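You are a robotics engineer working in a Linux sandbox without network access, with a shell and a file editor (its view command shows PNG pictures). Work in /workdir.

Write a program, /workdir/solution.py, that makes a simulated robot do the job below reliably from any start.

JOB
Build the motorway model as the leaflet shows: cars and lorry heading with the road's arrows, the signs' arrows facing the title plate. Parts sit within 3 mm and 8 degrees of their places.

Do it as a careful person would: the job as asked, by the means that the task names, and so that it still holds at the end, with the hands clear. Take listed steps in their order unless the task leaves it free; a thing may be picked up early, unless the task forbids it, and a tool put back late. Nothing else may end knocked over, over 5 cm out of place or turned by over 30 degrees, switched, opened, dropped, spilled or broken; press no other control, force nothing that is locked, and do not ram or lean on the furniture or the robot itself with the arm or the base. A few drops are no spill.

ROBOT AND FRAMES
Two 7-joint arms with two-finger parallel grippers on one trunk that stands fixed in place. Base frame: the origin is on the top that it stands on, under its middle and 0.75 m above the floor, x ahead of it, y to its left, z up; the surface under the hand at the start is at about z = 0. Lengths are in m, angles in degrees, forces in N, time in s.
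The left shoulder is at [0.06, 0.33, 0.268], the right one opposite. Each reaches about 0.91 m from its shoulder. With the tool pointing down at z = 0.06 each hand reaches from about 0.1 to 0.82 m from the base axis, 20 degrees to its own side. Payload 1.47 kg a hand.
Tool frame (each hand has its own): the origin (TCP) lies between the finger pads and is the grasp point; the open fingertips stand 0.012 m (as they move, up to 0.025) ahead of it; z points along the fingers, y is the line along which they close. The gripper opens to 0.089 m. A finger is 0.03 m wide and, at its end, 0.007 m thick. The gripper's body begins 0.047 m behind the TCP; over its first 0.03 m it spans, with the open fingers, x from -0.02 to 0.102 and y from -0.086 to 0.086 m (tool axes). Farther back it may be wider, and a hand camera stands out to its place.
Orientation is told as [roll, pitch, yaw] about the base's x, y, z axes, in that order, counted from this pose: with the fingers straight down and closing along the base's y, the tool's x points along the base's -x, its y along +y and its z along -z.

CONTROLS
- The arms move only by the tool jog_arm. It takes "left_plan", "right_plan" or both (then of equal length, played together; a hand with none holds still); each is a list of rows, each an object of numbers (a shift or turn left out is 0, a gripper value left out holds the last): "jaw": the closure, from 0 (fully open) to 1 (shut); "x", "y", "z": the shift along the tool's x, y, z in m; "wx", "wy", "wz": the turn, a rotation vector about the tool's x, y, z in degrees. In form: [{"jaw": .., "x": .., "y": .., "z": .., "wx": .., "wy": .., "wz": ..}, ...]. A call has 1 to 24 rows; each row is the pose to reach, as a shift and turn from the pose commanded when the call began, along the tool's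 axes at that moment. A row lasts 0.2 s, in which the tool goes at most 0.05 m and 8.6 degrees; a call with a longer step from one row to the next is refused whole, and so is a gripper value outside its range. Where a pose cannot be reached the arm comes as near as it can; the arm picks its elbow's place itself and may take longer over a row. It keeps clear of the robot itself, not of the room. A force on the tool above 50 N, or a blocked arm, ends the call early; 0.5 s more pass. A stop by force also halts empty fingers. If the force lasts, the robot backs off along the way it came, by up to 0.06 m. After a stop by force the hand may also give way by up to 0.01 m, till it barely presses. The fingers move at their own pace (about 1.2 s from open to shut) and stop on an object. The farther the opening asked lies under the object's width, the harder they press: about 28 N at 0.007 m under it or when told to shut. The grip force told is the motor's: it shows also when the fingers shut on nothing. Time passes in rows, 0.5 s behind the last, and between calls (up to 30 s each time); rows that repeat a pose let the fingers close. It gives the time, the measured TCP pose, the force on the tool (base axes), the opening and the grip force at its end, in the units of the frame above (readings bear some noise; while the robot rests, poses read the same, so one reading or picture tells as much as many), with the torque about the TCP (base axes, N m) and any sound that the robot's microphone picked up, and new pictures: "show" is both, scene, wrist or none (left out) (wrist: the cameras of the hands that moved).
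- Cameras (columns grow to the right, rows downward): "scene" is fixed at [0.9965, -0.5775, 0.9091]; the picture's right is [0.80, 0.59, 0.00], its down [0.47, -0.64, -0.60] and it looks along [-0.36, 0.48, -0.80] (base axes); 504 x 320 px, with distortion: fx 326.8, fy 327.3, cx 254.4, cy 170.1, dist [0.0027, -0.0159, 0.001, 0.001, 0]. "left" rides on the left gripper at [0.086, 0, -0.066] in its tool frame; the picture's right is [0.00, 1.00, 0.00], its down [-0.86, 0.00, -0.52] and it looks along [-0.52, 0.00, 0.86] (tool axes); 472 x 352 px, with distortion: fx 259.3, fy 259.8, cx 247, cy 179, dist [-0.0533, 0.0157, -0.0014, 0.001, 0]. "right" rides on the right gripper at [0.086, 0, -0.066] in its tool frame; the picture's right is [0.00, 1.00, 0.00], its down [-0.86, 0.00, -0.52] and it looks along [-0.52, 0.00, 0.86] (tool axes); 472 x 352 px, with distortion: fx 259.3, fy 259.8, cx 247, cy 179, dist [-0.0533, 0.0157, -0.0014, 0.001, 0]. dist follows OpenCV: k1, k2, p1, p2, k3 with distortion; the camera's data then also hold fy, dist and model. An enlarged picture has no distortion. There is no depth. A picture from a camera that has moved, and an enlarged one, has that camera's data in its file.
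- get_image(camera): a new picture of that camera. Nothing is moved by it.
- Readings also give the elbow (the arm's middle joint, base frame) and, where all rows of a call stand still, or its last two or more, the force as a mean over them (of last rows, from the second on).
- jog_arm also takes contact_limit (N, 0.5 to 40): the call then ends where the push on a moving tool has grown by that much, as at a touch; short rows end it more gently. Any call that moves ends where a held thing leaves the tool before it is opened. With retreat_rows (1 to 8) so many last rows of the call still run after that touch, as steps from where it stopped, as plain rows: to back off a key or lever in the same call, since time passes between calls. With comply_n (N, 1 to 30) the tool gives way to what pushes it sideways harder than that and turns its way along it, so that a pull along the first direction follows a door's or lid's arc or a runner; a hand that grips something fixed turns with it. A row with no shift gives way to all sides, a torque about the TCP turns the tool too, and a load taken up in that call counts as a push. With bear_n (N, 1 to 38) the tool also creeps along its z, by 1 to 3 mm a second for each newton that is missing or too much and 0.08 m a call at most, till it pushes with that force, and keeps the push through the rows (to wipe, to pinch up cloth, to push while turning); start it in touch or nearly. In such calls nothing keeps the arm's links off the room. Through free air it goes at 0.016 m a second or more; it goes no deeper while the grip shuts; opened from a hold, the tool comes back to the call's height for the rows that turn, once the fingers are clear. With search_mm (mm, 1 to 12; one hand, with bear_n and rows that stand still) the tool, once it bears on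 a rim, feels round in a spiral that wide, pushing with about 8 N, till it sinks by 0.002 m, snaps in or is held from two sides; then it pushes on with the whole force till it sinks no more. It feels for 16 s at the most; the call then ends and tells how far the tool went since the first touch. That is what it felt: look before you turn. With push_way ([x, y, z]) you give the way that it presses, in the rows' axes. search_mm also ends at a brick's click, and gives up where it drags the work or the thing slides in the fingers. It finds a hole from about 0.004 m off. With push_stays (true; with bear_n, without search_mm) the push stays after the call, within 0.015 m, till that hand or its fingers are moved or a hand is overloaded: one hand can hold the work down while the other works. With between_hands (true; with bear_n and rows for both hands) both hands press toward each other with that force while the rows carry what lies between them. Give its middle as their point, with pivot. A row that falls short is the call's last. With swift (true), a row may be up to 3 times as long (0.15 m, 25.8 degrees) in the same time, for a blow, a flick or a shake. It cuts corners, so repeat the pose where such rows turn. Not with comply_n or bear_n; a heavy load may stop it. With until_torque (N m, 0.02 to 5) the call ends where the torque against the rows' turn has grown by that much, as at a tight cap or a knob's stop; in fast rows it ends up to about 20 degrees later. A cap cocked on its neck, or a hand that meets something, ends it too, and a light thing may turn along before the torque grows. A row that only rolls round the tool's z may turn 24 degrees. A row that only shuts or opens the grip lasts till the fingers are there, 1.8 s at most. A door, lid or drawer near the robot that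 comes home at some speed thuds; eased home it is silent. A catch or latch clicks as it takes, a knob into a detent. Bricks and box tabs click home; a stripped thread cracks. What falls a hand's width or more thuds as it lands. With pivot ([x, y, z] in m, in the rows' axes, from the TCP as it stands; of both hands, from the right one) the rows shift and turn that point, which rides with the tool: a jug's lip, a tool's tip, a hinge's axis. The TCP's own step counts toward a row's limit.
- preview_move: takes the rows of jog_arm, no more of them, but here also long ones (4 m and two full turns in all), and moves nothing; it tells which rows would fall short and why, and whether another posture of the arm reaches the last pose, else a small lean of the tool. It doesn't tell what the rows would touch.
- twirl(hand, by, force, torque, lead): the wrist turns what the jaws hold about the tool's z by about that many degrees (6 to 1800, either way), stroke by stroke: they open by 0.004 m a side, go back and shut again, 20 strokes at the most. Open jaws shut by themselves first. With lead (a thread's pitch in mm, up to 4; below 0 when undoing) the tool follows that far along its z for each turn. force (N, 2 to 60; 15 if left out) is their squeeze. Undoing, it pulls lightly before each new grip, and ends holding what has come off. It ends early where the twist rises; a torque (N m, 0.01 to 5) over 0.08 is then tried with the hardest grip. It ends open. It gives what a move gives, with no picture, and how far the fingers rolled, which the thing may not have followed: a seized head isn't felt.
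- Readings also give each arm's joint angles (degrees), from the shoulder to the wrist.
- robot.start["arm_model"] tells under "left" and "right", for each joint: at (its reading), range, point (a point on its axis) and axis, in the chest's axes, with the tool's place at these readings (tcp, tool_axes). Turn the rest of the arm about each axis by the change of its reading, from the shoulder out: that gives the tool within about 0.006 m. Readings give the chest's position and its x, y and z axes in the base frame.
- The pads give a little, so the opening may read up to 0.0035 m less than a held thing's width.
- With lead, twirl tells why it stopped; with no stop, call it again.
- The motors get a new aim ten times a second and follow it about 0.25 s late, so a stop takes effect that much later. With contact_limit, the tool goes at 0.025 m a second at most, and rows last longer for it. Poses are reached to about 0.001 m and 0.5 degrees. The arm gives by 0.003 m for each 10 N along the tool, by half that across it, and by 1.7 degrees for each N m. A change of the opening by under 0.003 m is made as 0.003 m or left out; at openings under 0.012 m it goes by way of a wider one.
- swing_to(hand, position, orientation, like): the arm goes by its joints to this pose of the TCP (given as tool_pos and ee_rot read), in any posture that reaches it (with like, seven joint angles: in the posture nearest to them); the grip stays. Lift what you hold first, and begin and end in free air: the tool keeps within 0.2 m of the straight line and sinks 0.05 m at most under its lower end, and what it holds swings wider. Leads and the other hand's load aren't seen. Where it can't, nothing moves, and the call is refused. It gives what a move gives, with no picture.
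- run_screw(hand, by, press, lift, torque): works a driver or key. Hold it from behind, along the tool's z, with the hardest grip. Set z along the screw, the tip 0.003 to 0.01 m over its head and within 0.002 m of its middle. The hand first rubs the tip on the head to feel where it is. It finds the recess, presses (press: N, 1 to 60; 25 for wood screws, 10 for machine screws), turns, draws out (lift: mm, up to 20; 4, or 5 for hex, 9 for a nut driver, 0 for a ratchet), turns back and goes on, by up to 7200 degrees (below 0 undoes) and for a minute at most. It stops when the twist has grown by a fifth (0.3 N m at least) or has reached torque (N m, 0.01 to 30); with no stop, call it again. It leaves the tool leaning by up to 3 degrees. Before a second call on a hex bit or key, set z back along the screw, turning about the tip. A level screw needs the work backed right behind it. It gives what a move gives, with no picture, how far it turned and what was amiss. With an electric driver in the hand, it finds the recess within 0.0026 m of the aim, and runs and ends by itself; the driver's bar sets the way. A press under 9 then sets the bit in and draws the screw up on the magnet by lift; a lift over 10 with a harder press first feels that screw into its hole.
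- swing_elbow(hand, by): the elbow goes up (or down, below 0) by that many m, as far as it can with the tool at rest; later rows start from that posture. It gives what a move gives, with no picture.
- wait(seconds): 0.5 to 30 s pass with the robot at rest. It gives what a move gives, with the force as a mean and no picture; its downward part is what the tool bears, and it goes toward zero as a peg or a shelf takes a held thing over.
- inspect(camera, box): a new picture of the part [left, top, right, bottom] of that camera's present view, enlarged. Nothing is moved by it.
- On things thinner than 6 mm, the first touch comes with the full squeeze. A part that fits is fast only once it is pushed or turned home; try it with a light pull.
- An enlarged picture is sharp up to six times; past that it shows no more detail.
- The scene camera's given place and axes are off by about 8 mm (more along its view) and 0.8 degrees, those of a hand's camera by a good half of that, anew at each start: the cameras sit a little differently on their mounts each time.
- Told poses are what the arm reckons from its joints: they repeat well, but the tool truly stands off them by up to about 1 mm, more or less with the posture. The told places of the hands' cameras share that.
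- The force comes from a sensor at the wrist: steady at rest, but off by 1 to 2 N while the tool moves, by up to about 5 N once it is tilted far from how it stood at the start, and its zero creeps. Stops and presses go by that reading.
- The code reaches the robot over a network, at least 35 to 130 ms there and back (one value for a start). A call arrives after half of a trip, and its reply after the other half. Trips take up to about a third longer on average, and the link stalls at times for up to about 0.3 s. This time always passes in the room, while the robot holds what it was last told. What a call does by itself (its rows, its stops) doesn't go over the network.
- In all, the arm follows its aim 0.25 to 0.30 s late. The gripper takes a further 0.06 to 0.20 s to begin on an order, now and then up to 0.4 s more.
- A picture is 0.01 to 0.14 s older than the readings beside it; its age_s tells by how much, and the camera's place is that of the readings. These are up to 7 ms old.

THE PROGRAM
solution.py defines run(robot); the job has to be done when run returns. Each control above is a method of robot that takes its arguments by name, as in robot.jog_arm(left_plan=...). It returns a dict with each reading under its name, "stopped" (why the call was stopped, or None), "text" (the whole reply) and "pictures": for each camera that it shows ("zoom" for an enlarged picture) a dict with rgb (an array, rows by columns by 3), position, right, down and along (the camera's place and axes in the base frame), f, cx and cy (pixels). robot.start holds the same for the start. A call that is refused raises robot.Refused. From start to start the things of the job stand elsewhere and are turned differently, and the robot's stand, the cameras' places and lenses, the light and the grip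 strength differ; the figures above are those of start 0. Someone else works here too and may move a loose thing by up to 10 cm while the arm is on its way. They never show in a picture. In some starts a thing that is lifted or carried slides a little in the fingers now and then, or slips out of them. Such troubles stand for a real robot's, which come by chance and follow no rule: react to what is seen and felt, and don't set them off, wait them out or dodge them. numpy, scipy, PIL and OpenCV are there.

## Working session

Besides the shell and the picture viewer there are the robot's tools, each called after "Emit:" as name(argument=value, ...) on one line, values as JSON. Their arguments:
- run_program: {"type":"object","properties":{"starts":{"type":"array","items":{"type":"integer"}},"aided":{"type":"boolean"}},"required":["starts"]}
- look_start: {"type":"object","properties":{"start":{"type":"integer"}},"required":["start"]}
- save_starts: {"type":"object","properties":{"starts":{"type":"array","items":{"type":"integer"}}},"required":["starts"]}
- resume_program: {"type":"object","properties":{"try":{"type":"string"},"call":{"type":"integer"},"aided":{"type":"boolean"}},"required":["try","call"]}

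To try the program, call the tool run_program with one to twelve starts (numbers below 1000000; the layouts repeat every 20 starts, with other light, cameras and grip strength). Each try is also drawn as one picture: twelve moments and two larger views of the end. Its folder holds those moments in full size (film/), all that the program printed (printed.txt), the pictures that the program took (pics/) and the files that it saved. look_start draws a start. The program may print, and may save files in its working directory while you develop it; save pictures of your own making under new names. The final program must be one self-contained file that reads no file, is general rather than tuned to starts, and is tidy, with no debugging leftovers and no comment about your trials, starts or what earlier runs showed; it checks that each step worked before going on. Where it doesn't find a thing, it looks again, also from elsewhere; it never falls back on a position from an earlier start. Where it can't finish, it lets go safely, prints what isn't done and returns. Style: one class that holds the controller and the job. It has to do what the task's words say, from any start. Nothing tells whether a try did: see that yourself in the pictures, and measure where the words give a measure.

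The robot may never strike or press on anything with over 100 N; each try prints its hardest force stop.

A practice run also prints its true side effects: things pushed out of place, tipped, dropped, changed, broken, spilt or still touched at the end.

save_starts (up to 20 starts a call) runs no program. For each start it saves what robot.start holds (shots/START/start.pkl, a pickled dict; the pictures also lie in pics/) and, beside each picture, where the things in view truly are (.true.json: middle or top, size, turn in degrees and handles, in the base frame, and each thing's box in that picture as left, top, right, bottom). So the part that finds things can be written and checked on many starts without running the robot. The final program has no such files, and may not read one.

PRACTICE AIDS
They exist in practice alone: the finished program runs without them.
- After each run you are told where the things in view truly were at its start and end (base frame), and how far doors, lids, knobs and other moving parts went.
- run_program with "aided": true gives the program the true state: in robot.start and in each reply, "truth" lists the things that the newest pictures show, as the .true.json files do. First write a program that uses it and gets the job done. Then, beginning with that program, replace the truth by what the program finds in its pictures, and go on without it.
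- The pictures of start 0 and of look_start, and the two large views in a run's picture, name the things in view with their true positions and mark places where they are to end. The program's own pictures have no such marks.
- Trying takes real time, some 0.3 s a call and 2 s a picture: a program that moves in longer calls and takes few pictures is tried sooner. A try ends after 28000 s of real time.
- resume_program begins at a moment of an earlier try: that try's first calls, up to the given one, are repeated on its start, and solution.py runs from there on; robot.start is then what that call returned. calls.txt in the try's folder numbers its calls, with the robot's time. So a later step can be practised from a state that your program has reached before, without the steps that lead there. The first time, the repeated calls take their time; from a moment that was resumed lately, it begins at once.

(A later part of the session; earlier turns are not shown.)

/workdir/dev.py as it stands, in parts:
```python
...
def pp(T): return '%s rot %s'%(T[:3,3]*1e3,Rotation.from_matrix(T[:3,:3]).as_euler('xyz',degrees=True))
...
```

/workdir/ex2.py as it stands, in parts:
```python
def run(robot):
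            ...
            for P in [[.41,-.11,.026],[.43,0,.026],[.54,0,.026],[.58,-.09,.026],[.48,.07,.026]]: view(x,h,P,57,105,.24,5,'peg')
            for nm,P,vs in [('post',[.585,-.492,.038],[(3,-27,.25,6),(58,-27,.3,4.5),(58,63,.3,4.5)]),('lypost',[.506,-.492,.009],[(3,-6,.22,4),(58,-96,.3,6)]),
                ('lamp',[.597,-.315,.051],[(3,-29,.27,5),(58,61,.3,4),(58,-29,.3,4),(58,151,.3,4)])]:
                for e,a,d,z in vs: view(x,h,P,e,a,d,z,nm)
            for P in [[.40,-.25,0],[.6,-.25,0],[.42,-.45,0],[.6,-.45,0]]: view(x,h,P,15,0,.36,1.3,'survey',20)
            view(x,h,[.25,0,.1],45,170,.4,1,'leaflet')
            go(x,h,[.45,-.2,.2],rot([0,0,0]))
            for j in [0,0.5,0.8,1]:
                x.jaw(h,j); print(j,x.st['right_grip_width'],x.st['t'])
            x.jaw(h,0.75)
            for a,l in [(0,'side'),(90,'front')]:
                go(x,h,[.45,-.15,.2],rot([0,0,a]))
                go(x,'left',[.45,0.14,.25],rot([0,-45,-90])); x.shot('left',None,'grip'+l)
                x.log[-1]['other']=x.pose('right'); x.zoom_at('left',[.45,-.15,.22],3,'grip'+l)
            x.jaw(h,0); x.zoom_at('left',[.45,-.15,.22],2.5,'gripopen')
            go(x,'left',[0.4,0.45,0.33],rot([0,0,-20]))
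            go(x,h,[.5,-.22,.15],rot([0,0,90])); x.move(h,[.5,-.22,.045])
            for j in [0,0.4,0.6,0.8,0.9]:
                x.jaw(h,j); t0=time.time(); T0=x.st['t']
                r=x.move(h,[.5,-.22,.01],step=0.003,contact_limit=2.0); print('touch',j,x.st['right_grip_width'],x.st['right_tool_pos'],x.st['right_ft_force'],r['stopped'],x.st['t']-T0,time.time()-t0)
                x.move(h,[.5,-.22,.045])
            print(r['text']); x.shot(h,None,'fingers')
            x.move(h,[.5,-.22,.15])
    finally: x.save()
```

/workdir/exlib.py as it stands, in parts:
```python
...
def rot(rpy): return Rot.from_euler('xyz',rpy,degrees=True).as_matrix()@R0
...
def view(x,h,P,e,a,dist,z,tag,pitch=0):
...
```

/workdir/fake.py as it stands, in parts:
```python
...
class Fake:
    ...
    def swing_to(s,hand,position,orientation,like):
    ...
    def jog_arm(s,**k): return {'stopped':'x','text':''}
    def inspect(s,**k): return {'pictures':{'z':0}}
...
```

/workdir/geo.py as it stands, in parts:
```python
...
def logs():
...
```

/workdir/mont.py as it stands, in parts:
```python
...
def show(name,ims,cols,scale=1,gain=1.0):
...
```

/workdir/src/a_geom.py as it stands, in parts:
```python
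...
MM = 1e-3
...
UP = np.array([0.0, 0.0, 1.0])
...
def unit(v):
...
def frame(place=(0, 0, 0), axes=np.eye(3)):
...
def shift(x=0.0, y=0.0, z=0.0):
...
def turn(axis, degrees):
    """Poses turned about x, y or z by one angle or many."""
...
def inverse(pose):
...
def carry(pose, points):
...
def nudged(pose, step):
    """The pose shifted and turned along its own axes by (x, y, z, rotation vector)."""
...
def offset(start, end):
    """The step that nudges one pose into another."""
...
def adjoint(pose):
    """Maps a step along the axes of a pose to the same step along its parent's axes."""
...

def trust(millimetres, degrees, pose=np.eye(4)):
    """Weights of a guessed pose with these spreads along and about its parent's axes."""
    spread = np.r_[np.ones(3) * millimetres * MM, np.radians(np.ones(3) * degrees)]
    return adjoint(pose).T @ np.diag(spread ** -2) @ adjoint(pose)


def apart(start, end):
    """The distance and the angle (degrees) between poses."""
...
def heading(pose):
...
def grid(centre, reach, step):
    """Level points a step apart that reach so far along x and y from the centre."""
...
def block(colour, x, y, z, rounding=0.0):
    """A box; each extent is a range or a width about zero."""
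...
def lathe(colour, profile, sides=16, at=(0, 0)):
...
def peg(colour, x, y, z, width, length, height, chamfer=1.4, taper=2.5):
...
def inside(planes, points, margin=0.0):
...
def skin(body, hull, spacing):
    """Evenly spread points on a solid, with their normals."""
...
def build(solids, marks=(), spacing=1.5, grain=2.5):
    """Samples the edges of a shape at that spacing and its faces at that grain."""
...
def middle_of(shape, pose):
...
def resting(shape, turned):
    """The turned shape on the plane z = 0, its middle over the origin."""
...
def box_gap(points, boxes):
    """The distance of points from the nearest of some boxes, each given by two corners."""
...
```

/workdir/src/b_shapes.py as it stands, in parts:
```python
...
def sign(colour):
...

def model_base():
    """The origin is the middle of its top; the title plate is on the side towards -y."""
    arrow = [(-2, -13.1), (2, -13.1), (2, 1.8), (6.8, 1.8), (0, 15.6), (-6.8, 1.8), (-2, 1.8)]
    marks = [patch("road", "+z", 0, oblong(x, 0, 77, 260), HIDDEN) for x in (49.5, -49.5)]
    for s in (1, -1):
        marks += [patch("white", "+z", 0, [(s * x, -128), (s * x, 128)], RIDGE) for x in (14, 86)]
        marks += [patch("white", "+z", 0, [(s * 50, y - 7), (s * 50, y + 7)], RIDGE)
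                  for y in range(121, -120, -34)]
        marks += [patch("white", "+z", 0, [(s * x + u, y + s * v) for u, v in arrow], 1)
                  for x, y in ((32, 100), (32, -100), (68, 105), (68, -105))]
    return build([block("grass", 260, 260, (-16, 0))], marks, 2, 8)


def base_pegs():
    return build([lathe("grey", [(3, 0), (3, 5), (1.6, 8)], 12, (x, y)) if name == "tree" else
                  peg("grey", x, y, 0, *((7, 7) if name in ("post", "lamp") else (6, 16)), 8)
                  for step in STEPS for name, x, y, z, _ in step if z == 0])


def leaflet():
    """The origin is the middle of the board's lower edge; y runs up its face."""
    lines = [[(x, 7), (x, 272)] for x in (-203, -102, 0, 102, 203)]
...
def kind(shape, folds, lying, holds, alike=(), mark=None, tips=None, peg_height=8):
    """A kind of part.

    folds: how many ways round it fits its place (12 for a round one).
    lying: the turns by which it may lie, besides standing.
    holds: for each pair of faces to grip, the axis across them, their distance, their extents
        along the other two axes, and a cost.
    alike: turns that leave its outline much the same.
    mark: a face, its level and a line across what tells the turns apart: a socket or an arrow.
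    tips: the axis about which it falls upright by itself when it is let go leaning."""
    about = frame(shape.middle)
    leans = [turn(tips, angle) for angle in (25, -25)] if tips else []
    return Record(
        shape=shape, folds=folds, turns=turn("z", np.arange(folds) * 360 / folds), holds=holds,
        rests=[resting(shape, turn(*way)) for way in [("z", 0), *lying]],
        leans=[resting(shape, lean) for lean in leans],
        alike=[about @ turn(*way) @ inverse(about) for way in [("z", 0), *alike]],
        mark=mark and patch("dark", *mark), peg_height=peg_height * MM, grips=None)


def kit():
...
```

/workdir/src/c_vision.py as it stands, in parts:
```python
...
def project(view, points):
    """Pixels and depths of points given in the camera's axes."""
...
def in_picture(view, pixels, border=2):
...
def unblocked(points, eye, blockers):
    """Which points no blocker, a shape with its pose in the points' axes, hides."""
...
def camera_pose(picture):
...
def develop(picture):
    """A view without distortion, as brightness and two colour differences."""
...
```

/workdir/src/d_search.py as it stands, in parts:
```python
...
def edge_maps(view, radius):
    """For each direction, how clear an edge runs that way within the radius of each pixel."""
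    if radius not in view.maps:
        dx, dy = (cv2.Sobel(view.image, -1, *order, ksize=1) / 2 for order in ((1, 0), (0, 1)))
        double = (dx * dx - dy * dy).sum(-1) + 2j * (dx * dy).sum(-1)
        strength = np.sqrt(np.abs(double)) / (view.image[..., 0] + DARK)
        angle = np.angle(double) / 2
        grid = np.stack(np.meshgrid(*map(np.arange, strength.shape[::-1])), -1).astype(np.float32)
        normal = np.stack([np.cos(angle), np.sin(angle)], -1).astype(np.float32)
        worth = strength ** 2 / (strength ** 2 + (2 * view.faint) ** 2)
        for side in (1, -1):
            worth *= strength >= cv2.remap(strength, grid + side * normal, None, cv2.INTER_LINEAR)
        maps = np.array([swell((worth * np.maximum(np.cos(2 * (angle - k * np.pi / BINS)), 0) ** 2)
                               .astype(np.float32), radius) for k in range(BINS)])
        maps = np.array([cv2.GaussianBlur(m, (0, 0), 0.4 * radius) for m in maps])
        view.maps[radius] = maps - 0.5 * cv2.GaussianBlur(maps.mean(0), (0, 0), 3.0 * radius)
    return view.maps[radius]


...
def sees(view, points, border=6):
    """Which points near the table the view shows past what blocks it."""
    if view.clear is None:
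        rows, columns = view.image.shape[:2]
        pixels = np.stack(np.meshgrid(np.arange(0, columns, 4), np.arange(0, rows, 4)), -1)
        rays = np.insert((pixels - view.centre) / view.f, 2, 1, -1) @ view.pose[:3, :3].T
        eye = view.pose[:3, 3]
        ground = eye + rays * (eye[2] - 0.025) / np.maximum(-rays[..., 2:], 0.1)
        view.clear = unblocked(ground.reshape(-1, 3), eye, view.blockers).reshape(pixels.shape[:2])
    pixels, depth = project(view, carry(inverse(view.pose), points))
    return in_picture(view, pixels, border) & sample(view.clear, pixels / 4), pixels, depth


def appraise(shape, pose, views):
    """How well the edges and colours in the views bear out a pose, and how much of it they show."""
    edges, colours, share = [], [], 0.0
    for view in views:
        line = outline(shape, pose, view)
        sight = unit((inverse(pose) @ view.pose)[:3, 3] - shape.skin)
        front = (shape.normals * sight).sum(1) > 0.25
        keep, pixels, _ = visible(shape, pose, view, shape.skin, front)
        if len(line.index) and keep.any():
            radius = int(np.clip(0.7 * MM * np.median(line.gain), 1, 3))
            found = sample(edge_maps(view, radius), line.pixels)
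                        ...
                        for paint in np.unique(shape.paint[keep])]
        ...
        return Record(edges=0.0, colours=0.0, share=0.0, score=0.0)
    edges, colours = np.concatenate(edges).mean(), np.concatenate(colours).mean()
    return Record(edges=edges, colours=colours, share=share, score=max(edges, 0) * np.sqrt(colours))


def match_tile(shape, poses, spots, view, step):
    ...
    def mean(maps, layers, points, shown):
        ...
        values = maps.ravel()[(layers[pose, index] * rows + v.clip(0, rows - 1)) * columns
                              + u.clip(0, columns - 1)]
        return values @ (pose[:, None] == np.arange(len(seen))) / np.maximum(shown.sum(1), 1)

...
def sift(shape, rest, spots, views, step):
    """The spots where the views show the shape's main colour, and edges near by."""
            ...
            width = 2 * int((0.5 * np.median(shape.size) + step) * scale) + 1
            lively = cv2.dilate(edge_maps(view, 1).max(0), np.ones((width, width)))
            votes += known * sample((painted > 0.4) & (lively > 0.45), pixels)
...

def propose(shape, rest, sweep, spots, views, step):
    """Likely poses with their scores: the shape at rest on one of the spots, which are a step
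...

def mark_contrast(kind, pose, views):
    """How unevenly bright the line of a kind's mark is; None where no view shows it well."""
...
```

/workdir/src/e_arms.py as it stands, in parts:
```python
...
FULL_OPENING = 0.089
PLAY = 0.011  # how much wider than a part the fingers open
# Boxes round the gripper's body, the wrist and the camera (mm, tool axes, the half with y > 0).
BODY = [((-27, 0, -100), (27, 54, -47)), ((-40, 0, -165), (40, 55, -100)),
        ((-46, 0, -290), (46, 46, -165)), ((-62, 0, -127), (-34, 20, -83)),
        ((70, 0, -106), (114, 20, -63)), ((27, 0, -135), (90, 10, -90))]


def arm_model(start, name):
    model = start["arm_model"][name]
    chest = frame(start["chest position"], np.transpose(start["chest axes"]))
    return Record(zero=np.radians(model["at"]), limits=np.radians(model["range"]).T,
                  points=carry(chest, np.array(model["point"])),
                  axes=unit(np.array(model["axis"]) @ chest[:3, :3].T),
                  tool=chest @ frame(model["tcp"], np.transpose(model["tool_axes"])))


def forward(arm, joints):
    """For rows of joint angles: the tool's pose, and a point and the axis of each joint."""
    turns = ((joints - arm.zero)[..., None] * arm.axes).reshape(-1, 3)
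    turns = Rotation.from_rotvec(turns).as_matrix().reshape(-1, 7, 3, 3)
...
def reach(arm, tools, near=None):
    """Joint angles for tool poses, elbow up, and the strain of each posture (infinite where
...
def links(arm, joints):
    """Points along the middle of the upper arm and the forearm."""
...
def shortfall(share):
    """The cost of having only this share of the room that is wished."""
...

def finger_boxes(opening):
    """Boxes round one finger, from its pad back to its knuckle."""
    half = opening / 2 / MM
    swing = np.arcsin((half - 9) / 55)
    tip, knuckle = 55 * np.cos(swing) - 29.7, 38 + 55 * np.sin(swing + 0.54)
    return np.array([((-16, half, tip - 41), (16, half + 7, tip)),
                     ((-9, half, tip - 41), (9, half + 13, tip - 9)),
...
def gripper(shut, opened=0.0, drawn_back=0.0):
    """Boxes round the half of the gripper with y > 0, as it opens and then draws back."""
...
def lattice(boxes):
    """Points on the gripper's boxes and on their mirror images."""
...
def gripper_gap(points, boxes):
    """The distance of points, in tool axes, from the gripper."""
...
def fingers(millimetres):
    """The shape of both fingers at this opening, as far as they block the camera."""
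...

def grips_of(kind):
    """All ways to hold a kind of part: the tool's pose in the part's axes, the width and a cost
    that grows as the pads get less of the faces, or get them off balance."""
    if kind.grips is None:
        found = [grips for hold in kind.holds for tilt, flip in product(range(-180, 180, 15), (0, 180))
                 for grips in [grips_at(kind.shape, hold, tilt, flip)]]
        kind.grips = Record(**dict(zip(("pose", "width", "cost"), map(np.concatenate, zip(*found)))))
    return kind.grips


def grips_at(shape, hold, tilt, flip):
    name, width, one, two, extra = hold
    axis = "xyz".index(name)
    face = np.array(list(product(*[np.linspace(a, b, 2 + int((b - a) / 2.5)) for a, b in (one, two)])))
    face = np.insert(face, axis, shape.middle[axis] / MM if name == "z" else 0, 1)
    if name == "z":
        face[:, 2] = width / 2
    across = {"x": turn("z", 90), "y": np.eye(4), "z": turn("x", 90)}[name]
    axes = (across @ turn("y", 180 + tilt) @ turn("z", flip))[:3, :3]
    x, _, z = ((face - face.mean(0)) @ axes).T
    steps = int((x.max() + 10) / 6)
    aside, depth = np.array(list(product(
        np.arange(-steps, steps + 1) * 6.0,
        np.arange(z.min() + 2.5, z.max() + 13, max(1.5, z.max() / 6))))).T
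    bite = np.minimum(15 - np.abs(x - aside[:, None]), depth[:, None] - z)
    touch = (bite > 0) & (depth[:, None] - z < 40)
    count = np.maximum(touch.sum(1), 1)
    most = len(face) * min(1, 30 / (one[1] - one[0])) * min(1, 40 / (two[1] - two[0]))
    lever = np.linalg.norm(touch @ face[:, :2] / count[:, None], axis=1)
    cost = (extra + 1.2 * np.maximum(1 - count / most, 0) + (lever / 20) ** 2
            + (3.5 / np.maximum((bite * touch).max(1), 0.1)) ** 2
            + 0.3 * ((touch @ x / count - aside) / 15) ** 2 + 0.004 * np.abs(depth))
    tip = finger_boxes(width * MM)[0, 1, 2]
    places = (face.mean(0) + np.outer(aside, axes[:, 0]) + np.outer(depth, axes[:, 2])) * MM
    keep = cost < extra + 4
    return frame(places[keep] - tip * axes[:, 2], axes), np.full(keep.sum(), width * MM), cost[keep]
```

```bash
cd /workdir
python3 - <<'E'
s=open('src/e_arms.py').read()
i=s.index('def grips_of')
s=s[:i]+'''def grips_of(kind):
    """For each pair of faces of a kind of part: its width, how far the fingers open for it, the
    tool's poses in the part's axes and the cost of each."""
    if kind.grips is None:
        kind.grips = []
        for hold in kind.holds:
            width = hold[1] * MM
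            opened = max(width + PLAY, 0.016)
            poses, costs = map(np.concatenate, zip(*[
                grips_at(kind.shape, hold, opened, tilt, flip)
                for tilt, flip in product(range(-180, 180, 15), (0, 180))]))
            kind.grips.append(Record(width=width, opened=opened, poses=poses, costs=costs))
    return kind.grips


def grips_at(shape, hold, opened, tilt, flip):
    """Grips from one direction; they cost more as the pads get less of the faces, or get them
    off balance."""
    name, width, one, two, extra = hold
    axis = "xyz".index(name)
    face = np.array(list(product(*[np.linspace(a, b, 2 + int((b - a) / 2.5)) for a, b in (one, two)])))
    face = np.insert(face, axis, width / 2 if name == "z" else 0, 1)
    across = {"x": turn("z", 90), "y": np.eye(4), "z": turn("x", 90)}[name]
    axes = (across @ turn("y", 180 + tilt) @ turn("z", flip))[:3, :3]
    x, _, z = ((face - face.mean(0)) @ axes).T
    steps = int((x.max() + 10) / 6)
    aside, depth = np.array(list(product(
        np.arange(-steps, steps + 1) * 6.0,
        np.arange(z.min() + 2.5, z.max() + 13, max(1.5, z.max() / 6))))).T
    bite = np.minimum(15 - np.abs(x - aside[:, None]), depth[:, None] - z)
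    touch = (bite > 0) & (depth[:, None] - z < 40)
    count = np.maximum(touch.sum(1), 1)
    most = len(face) * min(1, 30 / (one[1] - one[0])) * min(1, 40 / (two[1] - two[0]))
    lever = np.linalg.norm(touch @ face[:, :2] / count[:, None], axis=1)
    cost = (extra + 1.2 * np.maximum(1 - count / most, 0) + (lever / 20) ** 2
            + (3.5 / np.maximum((bite * touch).max(1), 0.1)) ** 2
            + 0.3 * ((touch @ x / count - aside) / 15) ** 2 + 0.004 * np.abs(depth))
    places = (face.mean(0) + np.outer(aside, axes[:, 0]) + np.outer(depth, axes[:, 2])) * MM
    cheap = cost < extra + 4
    poses = frame(places[cheap] - fingertip(width * MM) * axes[:, 2], axes)
    cloud = carry(inverse(poses), shape.cloud[::len(shape.cloud) // 300 + 1])
    free = ((gripper_gap(cloud - 2 * MM * UP, gripper((width + 2) * MM, opened)).min(1) > 0)
            & (gripper_gap(cloud, gripper(opened, opened, STAND_OFF)).min(1) > 2 * MM))
    return poses[free], cost[cheap][free]


def rough_cost(arm, shape, poses, grips, easy_tilt):
    """A first cost of each grip on a part at each of some poses: the tool's tilt, and infinite
    where the fingers would be in the floor or the wrist too far from the shoulder."""
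    upward = np.einsum("pi,gij->pgj", poses[:, 2], grips.poses)
    tilt = np.degrees(np.arccos(np.clip(-upward[..., 2], -1, 1)))
    lowest = (upward[..., 3] + fingertip(grips.width) * upward[..., 2]
              - 0.016 * np.abs(upward[..., 0]) - grips.opened / 2 * np.abs(upward[..., 1]))
    floor = carry(poses, shape.corners)[..., 2].min(1, keepdims=True)
    span = (carry(inverse(poses), arm.points[:1])
            - grips.poses[:, :3, 3] + WRIST[0] * grips.poses[:, :3, 2])
    along = (span * grips.poses[:, :3, 2]).sum(-1)
    across = np.sqrt(np.maximum((span ** 2).sum(-1) - along ** 2, 0)) - WRIST[1]
    possible = (tilt < 75) & (lowest > floor + 0.7 * MM) & (np.hypot(along, across) < ARM_LENGTH)
    return np.where(possible, (tilt / easy_tilt) ** 2, np.inf)


def viewpoints(targets, distance, slants, step=15):
    """Tool poses from which the camera has one of the targets in the middle of its picture."""
    sights = turn("z", np.arange(0, 360, step))[:, None] @ DOWN @ turn("y", 28 - np.array(slants))
    middle = shift(*CAMERA) @ turn("y", -28) @ shift(z=distance)
    poses = frame(np.reshape(targets, (-1, 1, 3))) @ sights.reshape(-1, 4, 4) @ frame(-middle[:3, 3])
    return poses.reshape(-1, 4, 4)


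def in_steps(start, poses, length=0.04, degrees=8):
    """The way from a pose through some others, in steps short enough for a row."""
    steps = []
    for pose in poses:
        distance, angle = apart(start, pose)
        count = int(max(distance / length, angle / degrees)) + 1
        steps += list(nudged(start, np.outer(np.arange(1, count + 1) / count, offset(start, pose))))
        start = pose
    return np.array(steps)
'''
s=s.replace('''PLAY = 0.011  # how much wider than a part the fingers open
''','''PLAY = 0.011  # how much wider than a part the fingers open
STAND_OFF = 0.085  # how far ahead of the tool a part is when it is looked at before a grip
CAMERA = np.array([0.086, 0.0, -0.066])
WRIST = (0.247, 0.076)  # how far the wrist's axis lies behind the tool's origin, and aside
ARM_LENGTH = 0.643
DOWN = turn("y", 180)
''')
s=s.replace('''def finger_boxes(opening):
    """Boxes round one finger, from its pad back to its knuckle."""
    half = opening / 2 / MM
    swing = np.arcsin((half - 9) / 55)
    tip, knuckle = 55 * np.cos(swing) - 29.7, 38 + 55 * np.sin(swing + 0.54)
''','''def fingertip(opening):
    """How far the fingertips stand ahead of the tool's origin."""
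    return np.sqrt(0.055 ** 2 - (opening / 2 - 0.009) ** 2) - 0.0297


def finger_boxes(opening):
    """Boxes round one finger, from its pad back to its knuckle."""
    half, tip = opening / 2 / MM, fingertip(opening) / MM
    knuckle = 38 + 55 * np.sin(np.arcsin((half - 9) / 55) + 0.54)
''')
s=s.replace('''def arm_model(start, name):
    model = start["arm_model"][name]
    chest = frame(start["chest position"], np.transpose(start["chest axes"]))
    return Record(zero=np.radians(model["at"]), limits=np.radians(model["range"]).T,
                  points=carry(chest, np.array(model["point"])),
                  axes=unit(np.array(model["axis"]) @ chest[:3, :3].T),
                  tool=chest @ frame(model["tcp"], np.transpose(model["tool_axes"])))
''','''def arm_model(start, name):
    """An arm at the start. Its camera is told to sit at the mount; the lens is the pose of the
    true camera in the told one's axes."""
    model = start["arm_model"][name]
    chest = frame(start["chest position"], np.transpose(start["chest axes"]))
    tool = chest @ frame(model["tcp"], Rotation.from_matrix(np.transpose(model["tool_axes"])).as_matrix())
    return Record(name=name, zero=np.radians(model["at"]), limits=np.radians(model["range"]).T,
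                  points=carry(chest, np.array(model["point"])),
                  axes=unit(np.array(model["axis"]) @ chest[:3, :3].T), tool=tool,
                  mount=inverse(tool) @ camera_pose(start["pictures"][name]), lens=np.eye(4),
                  load=None, parked=False, failures=[])
''')
open('src/e_arms.py','w').write(s)

s=open('src/b_shapes.py').read()
s=s.replace('''def model_base():
    """The origin is the middle of its top; the title plate is on the side towards -y."""''','''def base_pegs():
    return [lathe("grey", [(3, 0), (3, 5), (1.6, 8)], 12, (x, y)) if name == "tree" else
            peg("grey", x, y, 0, *((7, 7) if name in ("post", "lamp") else (6, 16)), 8)
            for step in STEPS for name, x, y, z, _ in step if z == 0]


def model_base(pegs):
    """The origin is the middle of its top; the title plate is on the side towards -y."""''')
s=s.replace('''    return build([block("grass", 260, 260, (-16, 0))], marks, 2, 8)


def base_pegs():
    return build([lathe("grey", [(3, 0), (3, 5), (1.6, 8)], 12, (x, y)) if name == "tree" else
                  peg("grey", x, y, 0, *((7, 7) if name in ("post", "lamp") else (6, 16)), 8)
                  for step in STEPS for name, x, y, z, _ in step if z == 0])
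''','''    return build([block("grass", 260, 260, (-16, 0))] + pegs, marks, 2, 8)


def work_mat():
    return build([block("mat", 320, 880, (-6, 0))], (), 8, 20)
''')
open('src/b_shapes.py','w').write(s)

s=open('src/d_search.py').read()
s=s.replace("view.maps[radius] = maps - 0.5 * cv2.GaussianBlur(maps.mean(0), (0, 0), 3.0 * radius)","maps -= 0.5 * cv2.GaussianBlur(maps.mean(0), (0, 0), 3.0 * radius)\n        view.maps[radius] = maps.astype(np.float16)")
s=s.replace("edges, colours = np.concatenate(edges).mean(), np.concatenate(colours).mean()","edges, colours = np.concatenate(edges).mean(dtype=float), np.concatenate(colours).mean(dtype=float)")
s=s.replace("u.clip(0, columns - 1)]\n","u.clip(0, columns - 1)].astype(np.float32)\n")
s=s.replace("lively = cv2.dilate(edge_maps(view, 1).max(0), np.ones((width, width)))","lively = cv2.dilate(edge_maps(view, 1).astype(np.float32).max(0), np.ones((width, width)))")
s=s.replace('''def mark_contrast''','''def best_fit(shape, guesses, views, millimetres, degrees, spreads, parent=np.eye(4)):
    """The best of the fits from some guesses, with its score. The guesses may be off by so much
    along and about the parent's axes; the first is preferred a little."""
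    results = []
    for guess in guesses:
        found = fit(shape, guess, views, guess, trust(millimetres, degrees, frame(
            axes=parent[:3, :3].T @ guess[:3, :3])), spreads)
        verdict = appraise(shape, found.pose, views)
        found.score, found.share = verdict.score, verdict.share
        results.append(found)
    return max(results, key=lambda found: found.score + 0.02 * (found is results[0]))


def seek(thing, sweep, spots, views, step):
    """The best fit of a large thing that rests on one of the spots, in views that may be some
    millimetres off."""
    proposals = sorted(propose(thing.shape, thing.rest, sweep, spots, views, step), key=lambda p: -p[0])
    guesses = [pose for _, pose in proposals[:8]] or [frame(spots.mean(0)) @ thing.rest]
    return best_fit(thing.shape, guesses, views, (15, 15, 8), (0.7, 0.7, 5),
                    step / MM * np.array([1.2, 0.9, 0.6, 0.4, 0.3]))


def levelled(thing, pose):
    """The nearest pose in which a thing rests as it should."""
    upright = pose @ inverse(thing.rest)
    return shift(*upright[:2, 3]) @ turn("z", heading(upright)) @ thing.rest


def overlap(one, pose, other, other_pose):
    """The share of one shape's skin that lies in or on another shape."""
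    points = carry(inverse(other_pose) @ pose, one.skin[::3])
    return np.any([inside(planes, points, 1.5 * MM) for planes in other.planes], axis=0).mean()


def mark_contrast''')
open('src/d_search.py','w').write(s)

s=open('src/a_geom.py').read()
s=s.replace('''def trust(millimetres, degrees, pose=np.eye(4)):
    """Weights of a guessed pose with these spreads along and about its parent's axes."""
    spread = np.r_[np.ones(3) * millimetres * MM, np.radians(np.ones(3) * degrees)]
    return adjoint(pose).T @ np.diag(spread ** -2) @ adjoint(pose)
''','''def doubt(millimetres, degrees):
    """The covariance of a pose with these spreads along and about the axes."""
    return np.diag(np.r_[np.ones(3) * millimetres * MM, np.radians(np.ones(3) * degrees)] ** 2)


def trust(millimetres, degrees, pose):
    """Weights of a guessed pose with these spreads along and about its parent's axes."""
    turned = adjoint(frame(axes=pose[:3, :3]))
    return turned.T @ np.linalg.inv(doubt(millimetres, degrees)) @ turned
''')
open('src/a_geom.py','w').write(s)
s=open('src/d_search.py').read()
s=s.replace('''        found = fit(shape, guess, views, guess, trust(millimetres, degrees, frame(
            axes=parent[:3, :3].T @ guess[:3, :3])), spreads)
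''','''        weights = trust(millimetres, degrees, inverse(parent) @ guess)
        found = fit(shape, guess, views, guess, weights, spreads)
''')
open('src/d_search.py','w').write(s)
E
python3 - <<'E'
from dev import *
K=kit()
for n,k in K.items():
    t=time.time(); g=grips_of(k); print(n,[len(x.costs) for x in g],'%.1f'%(time.time()-t),len(k.shape.cloud))
L=logs()
for i in (0,6,12):
    e=L[0][i]; import exlib
    T=frame(e['st']['left_tool_pos'],exlib.rot(e['st']['left_ee_rot'])); print(pp(inverse(T)@camera_pose(e['pic'])),e['pic']['f'],e['pic']['cx'],e['pic']['cy'])
E
head -c 1500 runs/005_start0/calls.txt; ls runs/005_start0 runs/005_start0/pics | head -30
```

```text
hedge [6330, 4826] 0.3 244
lorry [5580, 2800, 2560] 0.4 572
container [6708, 6164] 0.3 384
tree [3408] 0.1 377
post [3198, 2600] 0.3 282
beam [3695, 923] 0.3 1240
lamp [4186, 1478, 4970] 0.3 172
white car [5804, 4216] 0.2 221
yellow car [5804, 4216] 0.2 221
red car [5804, 4216] 0.2 221
blue sign [2680, 4664] 0.2 303
green sign [2680, 4664] 0.2 303
orange sign [2680, 4664] 0.2 303
[ 85.885   0.185 -65.95 ] rot [-31.198   0.033  90.115] 324.9 236.1 211.7
[ 86.043  -0.319 -65.649] rot [-31.142   0.022  90.102] 1494.5 233.8 981.1
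[ 85.993   0.285 -65.401] rot [-31.127   0.019  90.069] 1014.0 236.4 533.2
1 6.2 s swing_to
2 7.8 s swing_to
3 7.9 s inspect
4 13.9 s swing_to
5 14.1 s inspect
6 16.5 s swing_to
7 16.6 s inspect
8 19.3 s swing_to
9 19.4 s inspect
10 24.6 s swing_to
11 24.7 s inspect
12 27.6 s swing_to
13 27.7 s inspect
14 33.1 s swing_to
15 33.2 s inspect
16 35.2 s swing_to
17 35.4 s inspect
18 38.1 s swing_to
19 38.2 s inspect
20 42.1 s swing_to
21 42.2 s inspect
22 45.5 s swing_to
23 45.6 s inspect
24 48.8 s swing_to
25 48.9 s inspect
26 55.8 s swing_to
27 55.9 s inspect
28 58.0 s swing_to
29 58.1 s inspect
30 63.8 s swing_to
31 63.9 s inspect
32 70.2 s swing_to
33 70.4 s inspect
34 72.5 s swing_to
35 72.6 s inspect
36 74.6 s swing_to
37 74.7 s inspect
38 76.9 s swing_to
39 77.0 s inspect
40 79.3 s swing_to
41 79.5 s inspect
42 84.6 s swing_to
43 84.8 s inspect
44 86.8 s swing_to
45 86.9 s inspect
46 92.5 s swing_to
47 92.6 s inspect
48 96.4 s swing_to
49 96.5 s inspect
50 98.8 s swing_to
51 99.0 s inspect
52 103.5 s swing_to
53 103.6 s inspect
54 108.7 s swing_to
55 108.8 s inspect
56 113.8 s swing_to
57 114.0 s inspect
58 115.8 s swing_to
59 116.0 s inspect
60 123.2 s swing_to
61 123.4 s inspect
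62 124.7 s swing_to
63 131.1 s swing_to
64 131.2 s inspect
65 137.2 s swing_to
66 137.4 s inspect
67 139.8 s swing_to
68 140.0 s inspect
69 142.7 s swing_to
70 142.8 s inspect
71 147.8 s swing_to
72 148.0 s inspect
73 152.2 s swing_to
74 152.3 s inspect
75 154.2 s swing_to
76 154.3 s inspect
77 157.5 s swing_to
78 157.6 s inspect
79 161.6 s swing_to
80 161.7 s inspect
81runs/005_start0:
calls.txt
film
film.png
log.pkl
pics
printed.txt
solution.py

runs/005_start0/pics:
000_left.json
000_left.png
000_right.json
000_right.png
000_scene.json
000_scene.png
004_zoom.json
004_zoom.png
007_zoom.json
007_zoom.png
009_zoom.json
009_zoom.png
012_zoom.json
012_zoom.png
015_zoom.json
015_zoom.png
017_zoom.json
017_zoom.png
020_zoom.json
020_zoom.png
```

```bash
cd /workdir; cat > src/f_builder.py <<'E'


# ---------------------------------------------------------------- the job

MAT_TOP, BASE_TOP = 0.006, 0.022
OVER_PARTS, OVER_ALL = 0.11, 0.31  # heights that clear any loose part, and anything on the bench
FOUND, CERTAIN = 0.36, 0.47  # scores at which a fit is believed, and believed without a search
SEARCH_STEP = 0.004
SEARCH_REACH = (0.12, 0.3, 2.0, 2.0)  # how far from its last place a lost part is sought, in turn
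TRIES = 12  # moves that one place may take
PRESS = 25.0
LEAFLET_BULK = np.array([[(-0.212, 0.0, -0.15), (0.212, 0.304, 0.0)]])  # the board and its stand
OPEN_BENCH = np.array([[(-0.2, -0.48, -1.0), (0.42, 0.48, 1.0)]])  # round the mat, in its axes


class Builder:
    """The two arms, what is known about the bench, and the job.

    A step that goes wrong raises InterruptedError and is planned afresh from what is then seen;
    RuntimeError ends the job."""

    def __init__(self, robot):
        self.robot = robot
        self.arms = [arm_model(robot.start, name) for name in HANDS]
        self.read(robot.start)
        kinds = kit()
        self.places = [Record(name=name, pose=shift(x * MM, y * MM, z * MM) @ turn("z", angle),
                              part=None, tries=0) for step in STEPS for name, x, y, z, angle in step]
        self.parts = [Record(name=place.name, kind=kinds[place.name], shape=kinds[place.name].shape,
                             pose=None, last=None, place=None, sure=False, since=0, searches=2,
                             stagings=0) for place in self.places]
        self.base = Record(shape=model_base([]), rest=shift(z=BASE_TOP), pose=None,
                           pegged=model_base(base_pegs()), pegs=build(base_pegs()))
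        self.mat = Record(shape=work_mat(), rest=shift(z=MAT_TOP), pose=None)
        self.leaflet = Record(shape=leaflet(), pose=None)
        self.leaflet.rest = turn("z", 90) @ resting(self.leaflet.shape, turn("x", 60))
        self.covariance = np.kron(np.eye(3), doubt(6, 0.6))  # of the base and the two lenses
        self.views, self.pictures = [], 0
        self.lowest = OVER_ALL

    def run(self):
        try:
            self.get_bearings()
            while place := self.next_place():
                place.tries += 1
                if place.tries > TRIES:
                    raise RuntimeError(f"the {place.name} does not get to its place")
                self.attempt(self.work_on, place)
        except RuntimeError as trouble:
            print("Giving up:", trouble)
        self.finish()

    def attempt(self, step, *arguments):
        try:
            step(*arguments)
            return True
        except (InterruptedError, self.robot.Refused) as trouble:
            print("Setback:", trouble)
            return False

    def insist(self, step, *arguments):
        if not any(self.attempt(step, *arguments) for _ in range(4)):
            raise RuntimeError(f"cannot {step.__name__.replace('_', ' ')}")

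    def next_place(self):
        """The first empty place; the finished model is looked over before there is none."""
        if all(place.part for place in self.places):
            self.insist(self.look_model_over)
        return next((place for place in self.places if not place.part), None)

    def work_on(self, place):
        """One move towards filling a place."""
        if not self.holder():
            self.find_missing(place)
            for part in self.loose():
                if part.name == place.name and not part.sure:
                    self.identify(part)
        move = self.plan(place)
        if not move.arm.load:
            self.pick(move)
        self.deliver(move)

    def finish(self):
        """Lets go of what is held, clears the hands and tells what is not done."""
        arm = self.holder()
        if arm and not self.attempt(lambda: self.deliver(self.plan_rest([arm], arm.load))):
            self.attempt(self.lower_and_let_go, arm)
        for arm in self.arms:
            self.attempt(self.park, arm)
        empty = [place.name for place in self.places if not place.part]
        print("Not in place: " + ", ".join(empty) if empty else "The model is built.")

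    # ------------------------------------------------------------ what is known

    def holder(self):
        return next((arm for arm in self.arms if arm.load), None)

    def standing(self, but=None):
        return [part for part in self.parts if part.pose is not None and part is not but]

    def loose(self):
        return [part for part in self.standing() if not part.place]

    def missing(self):
        return [part for part in self.parts
                if part.pose is None and all(arm.load is not part for arm in self.arms)]

    def take_off_map(self, part):
        """Notes that a part is no longer where it stood."""
        if part.place:
            part.place.part, part.place = None, None
        part.last, part.pose, part.searches = part.pose, None, 0

    def set_base(self, pose):
        """Notes where the base is, and so the parts on it."""
        for part in self.standing():
            if part.place:
                part.pose = pose @ inverse(self.base.pose) @ part.pose
        self.base.pose = pose

    def floor(self, points):
        """The height of the base, the mat or the bench under each point."""
        height = np.zeros(points.shape[:-1])
        for thing in (self.mat, self.base):
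            over = np.abs(carry(inverse(thing.pose), points)[..., :2]) < thing.shape.size[:2] / 2
            height[over.all(-1)] = thing.rest[2, 3]
        return height

    # ------------------------------------------------------------ moving

    def read(self, reply):
        for arm in self.arms:
            reading = {key[len(arm.name) + 1:]: value for key, value in reply.items()
                       if key.startswith(arm.name)}
            turned = Rotation.from_euler("xyz", reading["ee_rot"], degrees=True).as_matrix()
            arm.pose = frame(reading["tool_pos"], turned) @ DOWN
            arm.joints, arm.opening = np.radians(reading["joint angles"]), reading["grip_width"]
            arm.force = np.array(reading["ft_force"])
        return reply["stopped"]

    def play(self, arm, rows, **options):
        return self.read(self.robot.jog_arm(**{arm.name + "_plan": rows}, **options))

    def jog(self, arm, poses, **options):
        """Leads the tool through some poses; tells why it was stopped, if it was."""
        steps = in_steps(arm.pose, poses)
        for first in range(0, len(steps), 23):
            rows = offset(arm.pose, steps[first:first + 23]) * np.repeat([1, 180 / np.pi], 3)
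            stopped = self.play(arm, [dict(zip(("x", "y", "z", "wx", "wy", "wz"), row))
                                      for row in rows.tolist()], **options)
            if stopped:
                return stopped
        return None

    def swing(self, arm, way):
        """Follows rows of joint angles; tells why it was stopped, if it was."""
        tools = forward(arm, way)[0]
        turned = Rotation.from_matrix((tools[-1] @ DOWN)[:3, :3]).as_euler("xyz", degrees=True)
        try:
            return self.read(self.robot.swing_to(
                hand=arm.name, position=tools[-1, :3, 3].tolist(), orientation=turned.tolist(),
                like=np.degrees(way[-1]).tolist()))
        except self.robot.Refused:
            return self.jog(arm, tools)

    def open_to(self, arm, opening):
        if abs(arm.opening - opening) > 3 * MM:
            self.play(arm, [{"jaw": float(np.clip(1 - opening / FULL_OPENING, 0, 1))}])

    def room(self, arm, tools, joints, boxes, wish, but=None):
        """The share of the wished distance from all things that the arm keeps at each pose. The
        load counts unless it is the part to leave out."""
        points = carry(tools, lattice(boxes))
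        load = arm.load and arm.load is not but and carry(tools @ arm.held, arm.load.shape.cloud[::4])
        solid_points = points if isinstance(load, (bool, type(None))) else np.concatenate([points, load], 1)
        gaps = [box_gap(carry(inverse(thing.pose), solid_points), thing.shape.box)
                for thing in (self.mat, self.base)]
        share = np.min(gaps + [solid_points[..., 2]], axis=(0, 2)) / (wish - 5 * MM)
        if self.leaflet.pose is not None:
            back = inverse(self.leaflet.pose)
            gap = np.minimum(box_gap(carry(back, solid_points), LEAFLET_BULK).min(1),
                             box_gap(carry(back, links(arm, joints)), LEAFLET_BULK).min(1) - 0.045)
            share = np.minimum(share, gap / (wish + 0.02))
        things = [(part.shape, part.pose) for part in self.standing(but)]
        for shape, pose in things + [(self.base.pegs, self.base.pose)]:
            seen = inverse(tools) @ pose
            near = gripper_gap(middle_of(shape, seen), boxes) < np.linalg.norm(shape.size) / 2 + wish
            if near.any():
                gap = gripper_gap(carry(seen[near], shape.cloud), boxes).min(1)
                share[near] = np.minimum(share[near], gap / wish)
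            if solid_points is not points:
                share = np.minimum(share, box_gap(carry(inverse(pose), load), shape.box).min(1) / wish)
        return share

    def straying(self, tools, boxes):
        """How far the gripper gets from the mat while it is low, to where other things may stand."""
        points = carry(tools, lattice(boxes[5:])[::3])
        beyond = box_gap(carry(inverse(self.mat.pose), points), OPEN_BENCH)
        return np.minimum(beyond, np.maximum(OVER_ALL - points[..., 2], 0)).max(1)

    def hardship(self, arm, tools, boxes, wish, but=None, back=0.0):
        """The cost of each tool pose, infinite if it cannot be taken or drawn back from so far,
        and its joint angles."""
        joints, cost = reach(arm, tools)
        if back:
            cost += 0.5 * reach(arm, tools @ shift(z=-back), joints)[1]
        for failed in arm.failures:
            distance, angle = apart(failed, tools)
            cost += 4 * np.exp(-(distance / 0.12) ** 2 - (angle / 25) ** 2)
        fine = np.flatnonzero(np.isfinite(cost))
        if len(fine):
            share = self.room(arm, tools[fine], joints[fine], boxes, wish, but)
            cost[fine] += (np.where(share > 0.25, shortfall(share), np.inf)
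                           + (self.straying(tools[fine], boxes) / 0.06) ** 2)
        return cost, joints

    def ascent(self, arm, pose, joints, level):
        """The best way from a pose up to where all that the arm carries is above a level: straight
        up, or bending in towards the shoulder."""
        boxes = gripper(arm.opening)
        points = np.concatenate([lattice(boxes)] + [carry(arm.held, arm.load.shape.corners)
                                                    for _ in [0] if arm.load])
        rise = max(level - carry(pose, points)[:, 2].min(), 0)
        inward = unit((arm.points[0] - pose[:3, 3]) * [1, 1, 0])
        done = np.linspace(0, 1, 3 + int(rise / 0.03))[1:, None]
        best = Record(cost=np.inf)
        for pull in (0, 0.06, 0.14, 0.24):
            if best.cost > 6 * pull:
                tools = frame(rise * UP * done * (2 - done) + pull * inward * done ** 2) @ pose
                way, strain = reach(arm, tools, joints)
                share = self.room(arm, tools, way, boxes, 0.01)
                cost = 6 * pull + min(strain.max(), 1e3) ** 0.5 + shortfall(share).mean()
                if cost < best.cost and np.isfinite(strain).all():
                    best = Record(cost=cost, tools=tools[:len(tools) * (rise + pull > 0.004)], joints=way[-1])
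        return best

    def route(self, arm, goal):
        """The lowest good way to a pose: an ascent, a swing of the joints and a descent."""
        joints, boxes = reach(arm, goal[None])[0][0], gripper(arm.opening)
        allowed = self.straying(np.array([arm.pose, goal]), boxes).max() + 0.02
        best = Record(cost=np.inf)
        for level in np.arange(self.lowest, 0.42, 0.055):
            if best.cost > 8 * level:
                up, down = self.ascent(arm, arm.pose, arm.joints, level), self.ascent(arm, goal, joints, level)
                if up.cost + down.cost < best.cost:
                    way = np.linspace(up.joints, down.joints,
                                      3 + int(np.abs(up.joints - down.joints).max() / 0.1))
                    tools = forward(arm, way)[0]
                    share = self.room(arm, tools, way, boxes, 0.03).min()
                    cost = (8 * level + up.cost + down.cost + 5 * shortfall(share)
                            + (max(self.straying(tools, boxes).max() - allowed, 0) / 0.02) ** 2)
                    if cost < best.cost and share > 0.4:
                        best = Record(cost=cost, up=up.tools, way=way, down=down.tools)
        return best

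    def travel(self, arm, goal):
        """Takes the tool to a pose, clear of everything and with the other arm out of the way."""
        for other in self.arms:
            if other is not arm:
                self.park(other)
        arm.parked = False
        self.move_to(arm, goal)

    def move_to(self, arm, goal):
        route = self.route(arm, goal)
        stopped = "no free way"
        if np.isfinite(route.cost):
            stopped = self.jog(arm, route.up) if len(route.up) else None
            for way in np.array_split(route.way, 1 + int(np.ptp(route.way[:, 0]) / 1.3)):
                stopped = stopped or self.swing(arm, way)
            if len(route.down):
                stopped = stopped or self.jog(arm, [*route.down[-2::-1], goal])
        distance, angle = apart(arm.pose, goal)
        if stopped or distance > 0.008 or angle > 4:
            if arm.load:
                self.check_load(arm, self.picture(arm))
            arm.failures.append(goal)
            raise InterruptedError(f"the {arm.name} arm did not get there: {stopped or 'it fell short'}")

    def park(self, arm):
        if not arm.parked:
            place = arm.points[0] + (0.2, 0.22 * np.sign(arm.points[0, 1]), 0.16)
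            tools = frame(place) @ turn("z", np.arange(0, 360, 15)) @ DOWN
            self.move_to(arm, tools[self.effort(arm, tools).argmin()])
            arm.parked = True

    def effort(self, arm, tools):
        """The cost of going to each of some poses in free air."""
        cost, joints = self.hardship(arm, tools, gripper(arm.opening), 0.03)
        cost[tools[:, 2, 3] < self.lowest + 0.02] = np.inf
        return cost + 0.2 * np.abs(joints - arm.joints).max(1) + arm.parked

    # ------------------------------------------------------------ looking

    def picture(self, arm, zoom=1.0):
        """A view from the hand's camera, once the arm is at rest."""
        self.read(self.robot.wait(seconds=0.5))
        middle = np.array(self.robot.start["pictures"][arm.name]["rgb"].shape[1::-1]) / 2
        box = np.r_[middle - middle / zoom, middle + middle / zoom].tolist()
        reply = (self.robot.inspect(camera=arm.name, box=box) if zoom > 1 else
                 self.robot.get_image(camera=arm.name))
        view = develop(reply["pictures"]["zoom" if zoom > 1 else arm.name])
        view.pose, view.arm, view.number = view.told @ arm.lens, arm, self.pictures
        arm.pose = view.told @ inverse(arm.mount)
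        view.blockers = [(fingers(round(arm.opening / MM)), arm.pose)]
        if arm.load:
            view.blockers.append((arm.load.shape, arm.pose @ arm.held))
        for older in self.views:
            older.maps.clear()
        self.views, self.pictures = self.views[-35:] + [view], self.pictures + 1
        return view

    def staged(self, view, but=None):
        """The view with all that is known to stand in it, but one thing."""
        things = [thing for thing in (self.leaflet, *self.standing())
                  if thing is not but and thing.pose is not None]
        blockers = view.blockers + [(thing.shape, thing.pose) for thing in things]
        return Record(**{**vars(view), "blockers": blockers, "clear": None})

    def look(self, arms, tools, costs, zoom):
        """A view from the cheapest of some tool poses."""
        cheap = np.argsort(costs)[:400]
        totals = np.array([costs[cheap] + self.effort(arm, tools[cheap]) for arm in arms])
        if not np.isfinite(totals.min()):
            raise InterruptedError("no place to look from")
        which, best = np.unravel_index(totals.argmin(), totals.shape)
        self.travel(arms[which], tools[cheap[best]])
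        return self.picture(arms[which], zoom)

    def get_bearings(self):
        """Finds the base, the mat and the leaflet, and how the cameras sit on the hands."""
        self.insist(self.scan_scene)
        self.insist(self.find_leaflet)
        for arm in sorted(self.arms, key=lambda arm: np.linalg.norm(arm.points[0] - self.base.pose[:3, 3])):
            for _ in range(4):
                self.insist(self.sight_base, arm)
        found = best_fit(self.leaflet.shape, [self.leaflet.pose], self.views, (10, 10, 2), (0.2, 0.2, 3), (6, 4, 2))
        self.leaflet.pose = levelled(self.leaflet, found.pose)

    def scan_scene(self):
        """Rough places of the base and the mat from the scene camera."""
        picture = (self.robot.get_image(camera="scene") if self.pictures else self.robot.start)["pictures"]
        views, self.pictures = [develop(picture["scene"])], self.pictures + 1
        found = seek(self.base, 180, grid((0.52, 0, 0), (0.25, 0.6), 0.008), views, 0.008)
        if found.score < 0.25:
            raise InterruptedError("the scene camera does not show the base")
        self.base.pose = levelled(self.base, found.pose)
        middle = self.base.pose[:3, 3] * [1, 1, 0]
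        found = seek(self.mat, 180, grid(middle, 0.15, 0.012), views, 0.012)
        self.mat.pose = levelled(self.mat, found.pose)
        if self.mat.pose[0, 0] < 0:
            self.mat.pose = self.mat.pose @ turn("z", 180)

    def find_leaflet(self):
        """Looks from high up for the leaflet, which stands behind the mat and faces it."""
        behind = (self.mat.pose @ shift(x=-0.3))[:3, 3] * [1, 1, 0]
        tools = viewpoints(behind + 0.13 * UP, 0.42, (20, 30, 40))
        view = self.look(self.arms, tools, 3 * tools[:, 0, 0] ** 3 * -1 + self.likeness(tools), 1.0)
        facing = Record(shape=self.leaflet.shape,
                        rest=turn("z", heading(self.mat.pose) - 30) @ self.leaflet.rest)
        found = seek(facing, 60, grid(behind, (0.12, 0.25), 0.01), [view], 0.01)
        if found.score < 0.25:
            raise InterruptedError("the leaflet is not to be seen")
        self.leaflet.pose, self.lowest = levelled(self.leaflet, found.pose), OVER_PARTS

    def likeness(self, tools):
        """A cost for seeing much the same as in the last few views."""
        cost = np.zeros(len(tools))
        for view in self.views[-3:]:
            distance, angle = apart(view.told @ inverse(view.arm.mount), tools)
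            cost += 3 * np.maximum(1 - angle / 110, 0) * (distance < 0.4)
        return cost

    def sight_base(self, arm):
        """Finds the base in a new view, and learns from it how the camera sits."""
        if not arm.load:
            self.open_to(arm, FULL_OPENING)
        middle = self.base.pose[:3, 3]
        tools = np.concatenate([viewpoints(middle, distance, (0, 15, 30, 45)) for distance in (0.28, 0.38)])
        costs = self.likeness(tools) + 10 * np.linalg.norm(tools[:, :3, 3] - middle, axis=1)
        view = self.look([arm], tools, costs, 1.0)
        views = [self.staged(view)]
        rough = seek(self.base, 180, grid(middle * [1, 1, 0], 0.13, 0.007), views, 0.007)
        fits = [best_fit(self.base.pegged, [rough.pose @ turn("z", angle)], views, 5, 1, (3, 2, 1, 0.5, 0.4))
                for angle in (0, 180)]
        found = max(fits, key=lambda found: appraise(self.base.pegs, found.pose, views).edges)
        if found.support < 0.35:
            raise InterruptedError("the base is not to be seen")
        self.calibrate(view, found)

    def calibrate(self, view, found):
        """Updates the poses of the base and the lenses by a sighting, as a Kalman filter does."""
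        lever = adjoint(inverse(found.pose) @ view.pose)
        slope = np.hstack([np.eye(6)] + [-lever * (arm is view.arm) for arm in self.arms])
        noise = np.linalg.inv(found.weights + np.eye(6)) + lever @ doubt(0.5, 0.05) @ lever.T
        error = offset(self.base.pose, found.pose)
        if error @ np.linalg.solve(slope @ self.covariance @ slope.T + noise, error) > 60 or not view.arm.lens[:3, 3].any():
            pass
        spread = slope @ self.covariance @ slope.T + noise
        if error @ np.linalg.solve(spread, error) > 60 or self.covariance[2, 2] > MM ** 2:
            self.set_base(levelled(self.base, found.pose))
            self.covariance[:6], self.covariance[:, :6] = 0, 0
            self.covariance[:6, :6] = doubt((30, 30, 0.2), (0.02, 0.02, 5))
            error, spread = offset(self.base.pose, found.pose), slope @ self.covariance @ slope.T + noise
        gain = np.linalg.solve(spread, slope @ self.covariance).T
        self.covariance -= gain @ spread @ gain.T
        steps = (gain @ error).reshape(3, 6)
        self.set_base(nudged(self.base.pose, steps[0]))
        for arm, step in zip(self.arms, steps[1:]):
            arm.lens = nudged(arm.lens, step)
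        for view in self.views:
            view.pose = view.told @ view.arm.lens

    def bench_spots(self, parts, step):
        """Points on the floor where some missing parts may be."""
        spots = carry(self.mat.pose, grid((-0.05, 0, 0), (0.29, 0.66), step))
        spots[:, 2] = self.floor(spots)
        likely = np.zeros(len(spots), bool)
        for part in parts:
            if part.last is None:
                likely |= spots[:, 2] < BASE_TOP
            else:
                distance = np.linalg.norm(spots[:, :2] - middle_of(part.shape, part.last)[:2], axis=1)
                likely |= distance < SEARCH_REACH[part.searches]
        return spots[likely & (box_gap(carry(inverse(self.leaflet.pose), spots), LEAFLET_BULK) > 0)]

    def survey(self, spots):
        """Views that show each spot twice, as far as the arms can get them."""
        first, looks = self.pictures, np.zeros(len(spots), int)
        for arm in sorted(self.arms, key=lambda arm: arm.parked):
            own = spots[:, 1] * arm.points[0, 1] >= 0
            if own.sum() < 0.25 * len(spots) and len(spots) < 200 or not own.any():
                continue
            self.open_to(arm, FULL_OPENING)
            targets = spots[own][np.unique(np.floor(spots[own] / 0.07), axis=0, return_index=True)[1]]
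            tools = viewpoints(targets, 0.35, (0, 14, 28), 30)
            costs, joints = self.hardship(arm, tools, gripper(FULL_OPENING), 0.04)
            tools, joints, costs = (values[np.isfinite(costs)] for values in (tools, joints, costs))
            shown = in_survey_view(carry(inverse(tools @ arm.mount), spots))
            while len(tools):
                gains = shown @ (own * np.array([3.0, 1.0, 0.0])[looks.clip(0, 2)])
                best = np.argmax(gains / (2 + costs + 0.2 * np.abs(joints - arm.joints).max(1)))
                if gains[best] < min(22, 0.4 * own.sum()):
                    break
                if self.attempt(self.travel, arm, tools[best]):
                    looks += sees(self.staged(self.picture(arm, 1.3)), spots + 0.02 * UP, 20)[0]
                shown[apart(tools[best], tools)[0] < 0.05] = False
        return [view for view in self.views if view.number >= first]

    def find_missing(self, place):
        """Searches ever more widely for parts that are not on the map."""
        if all(part.name != place.name for part in self.loose()):
            for part in self.missing():
                part.searches = min(part.searches, len(SEARCH_REACH) - 1)
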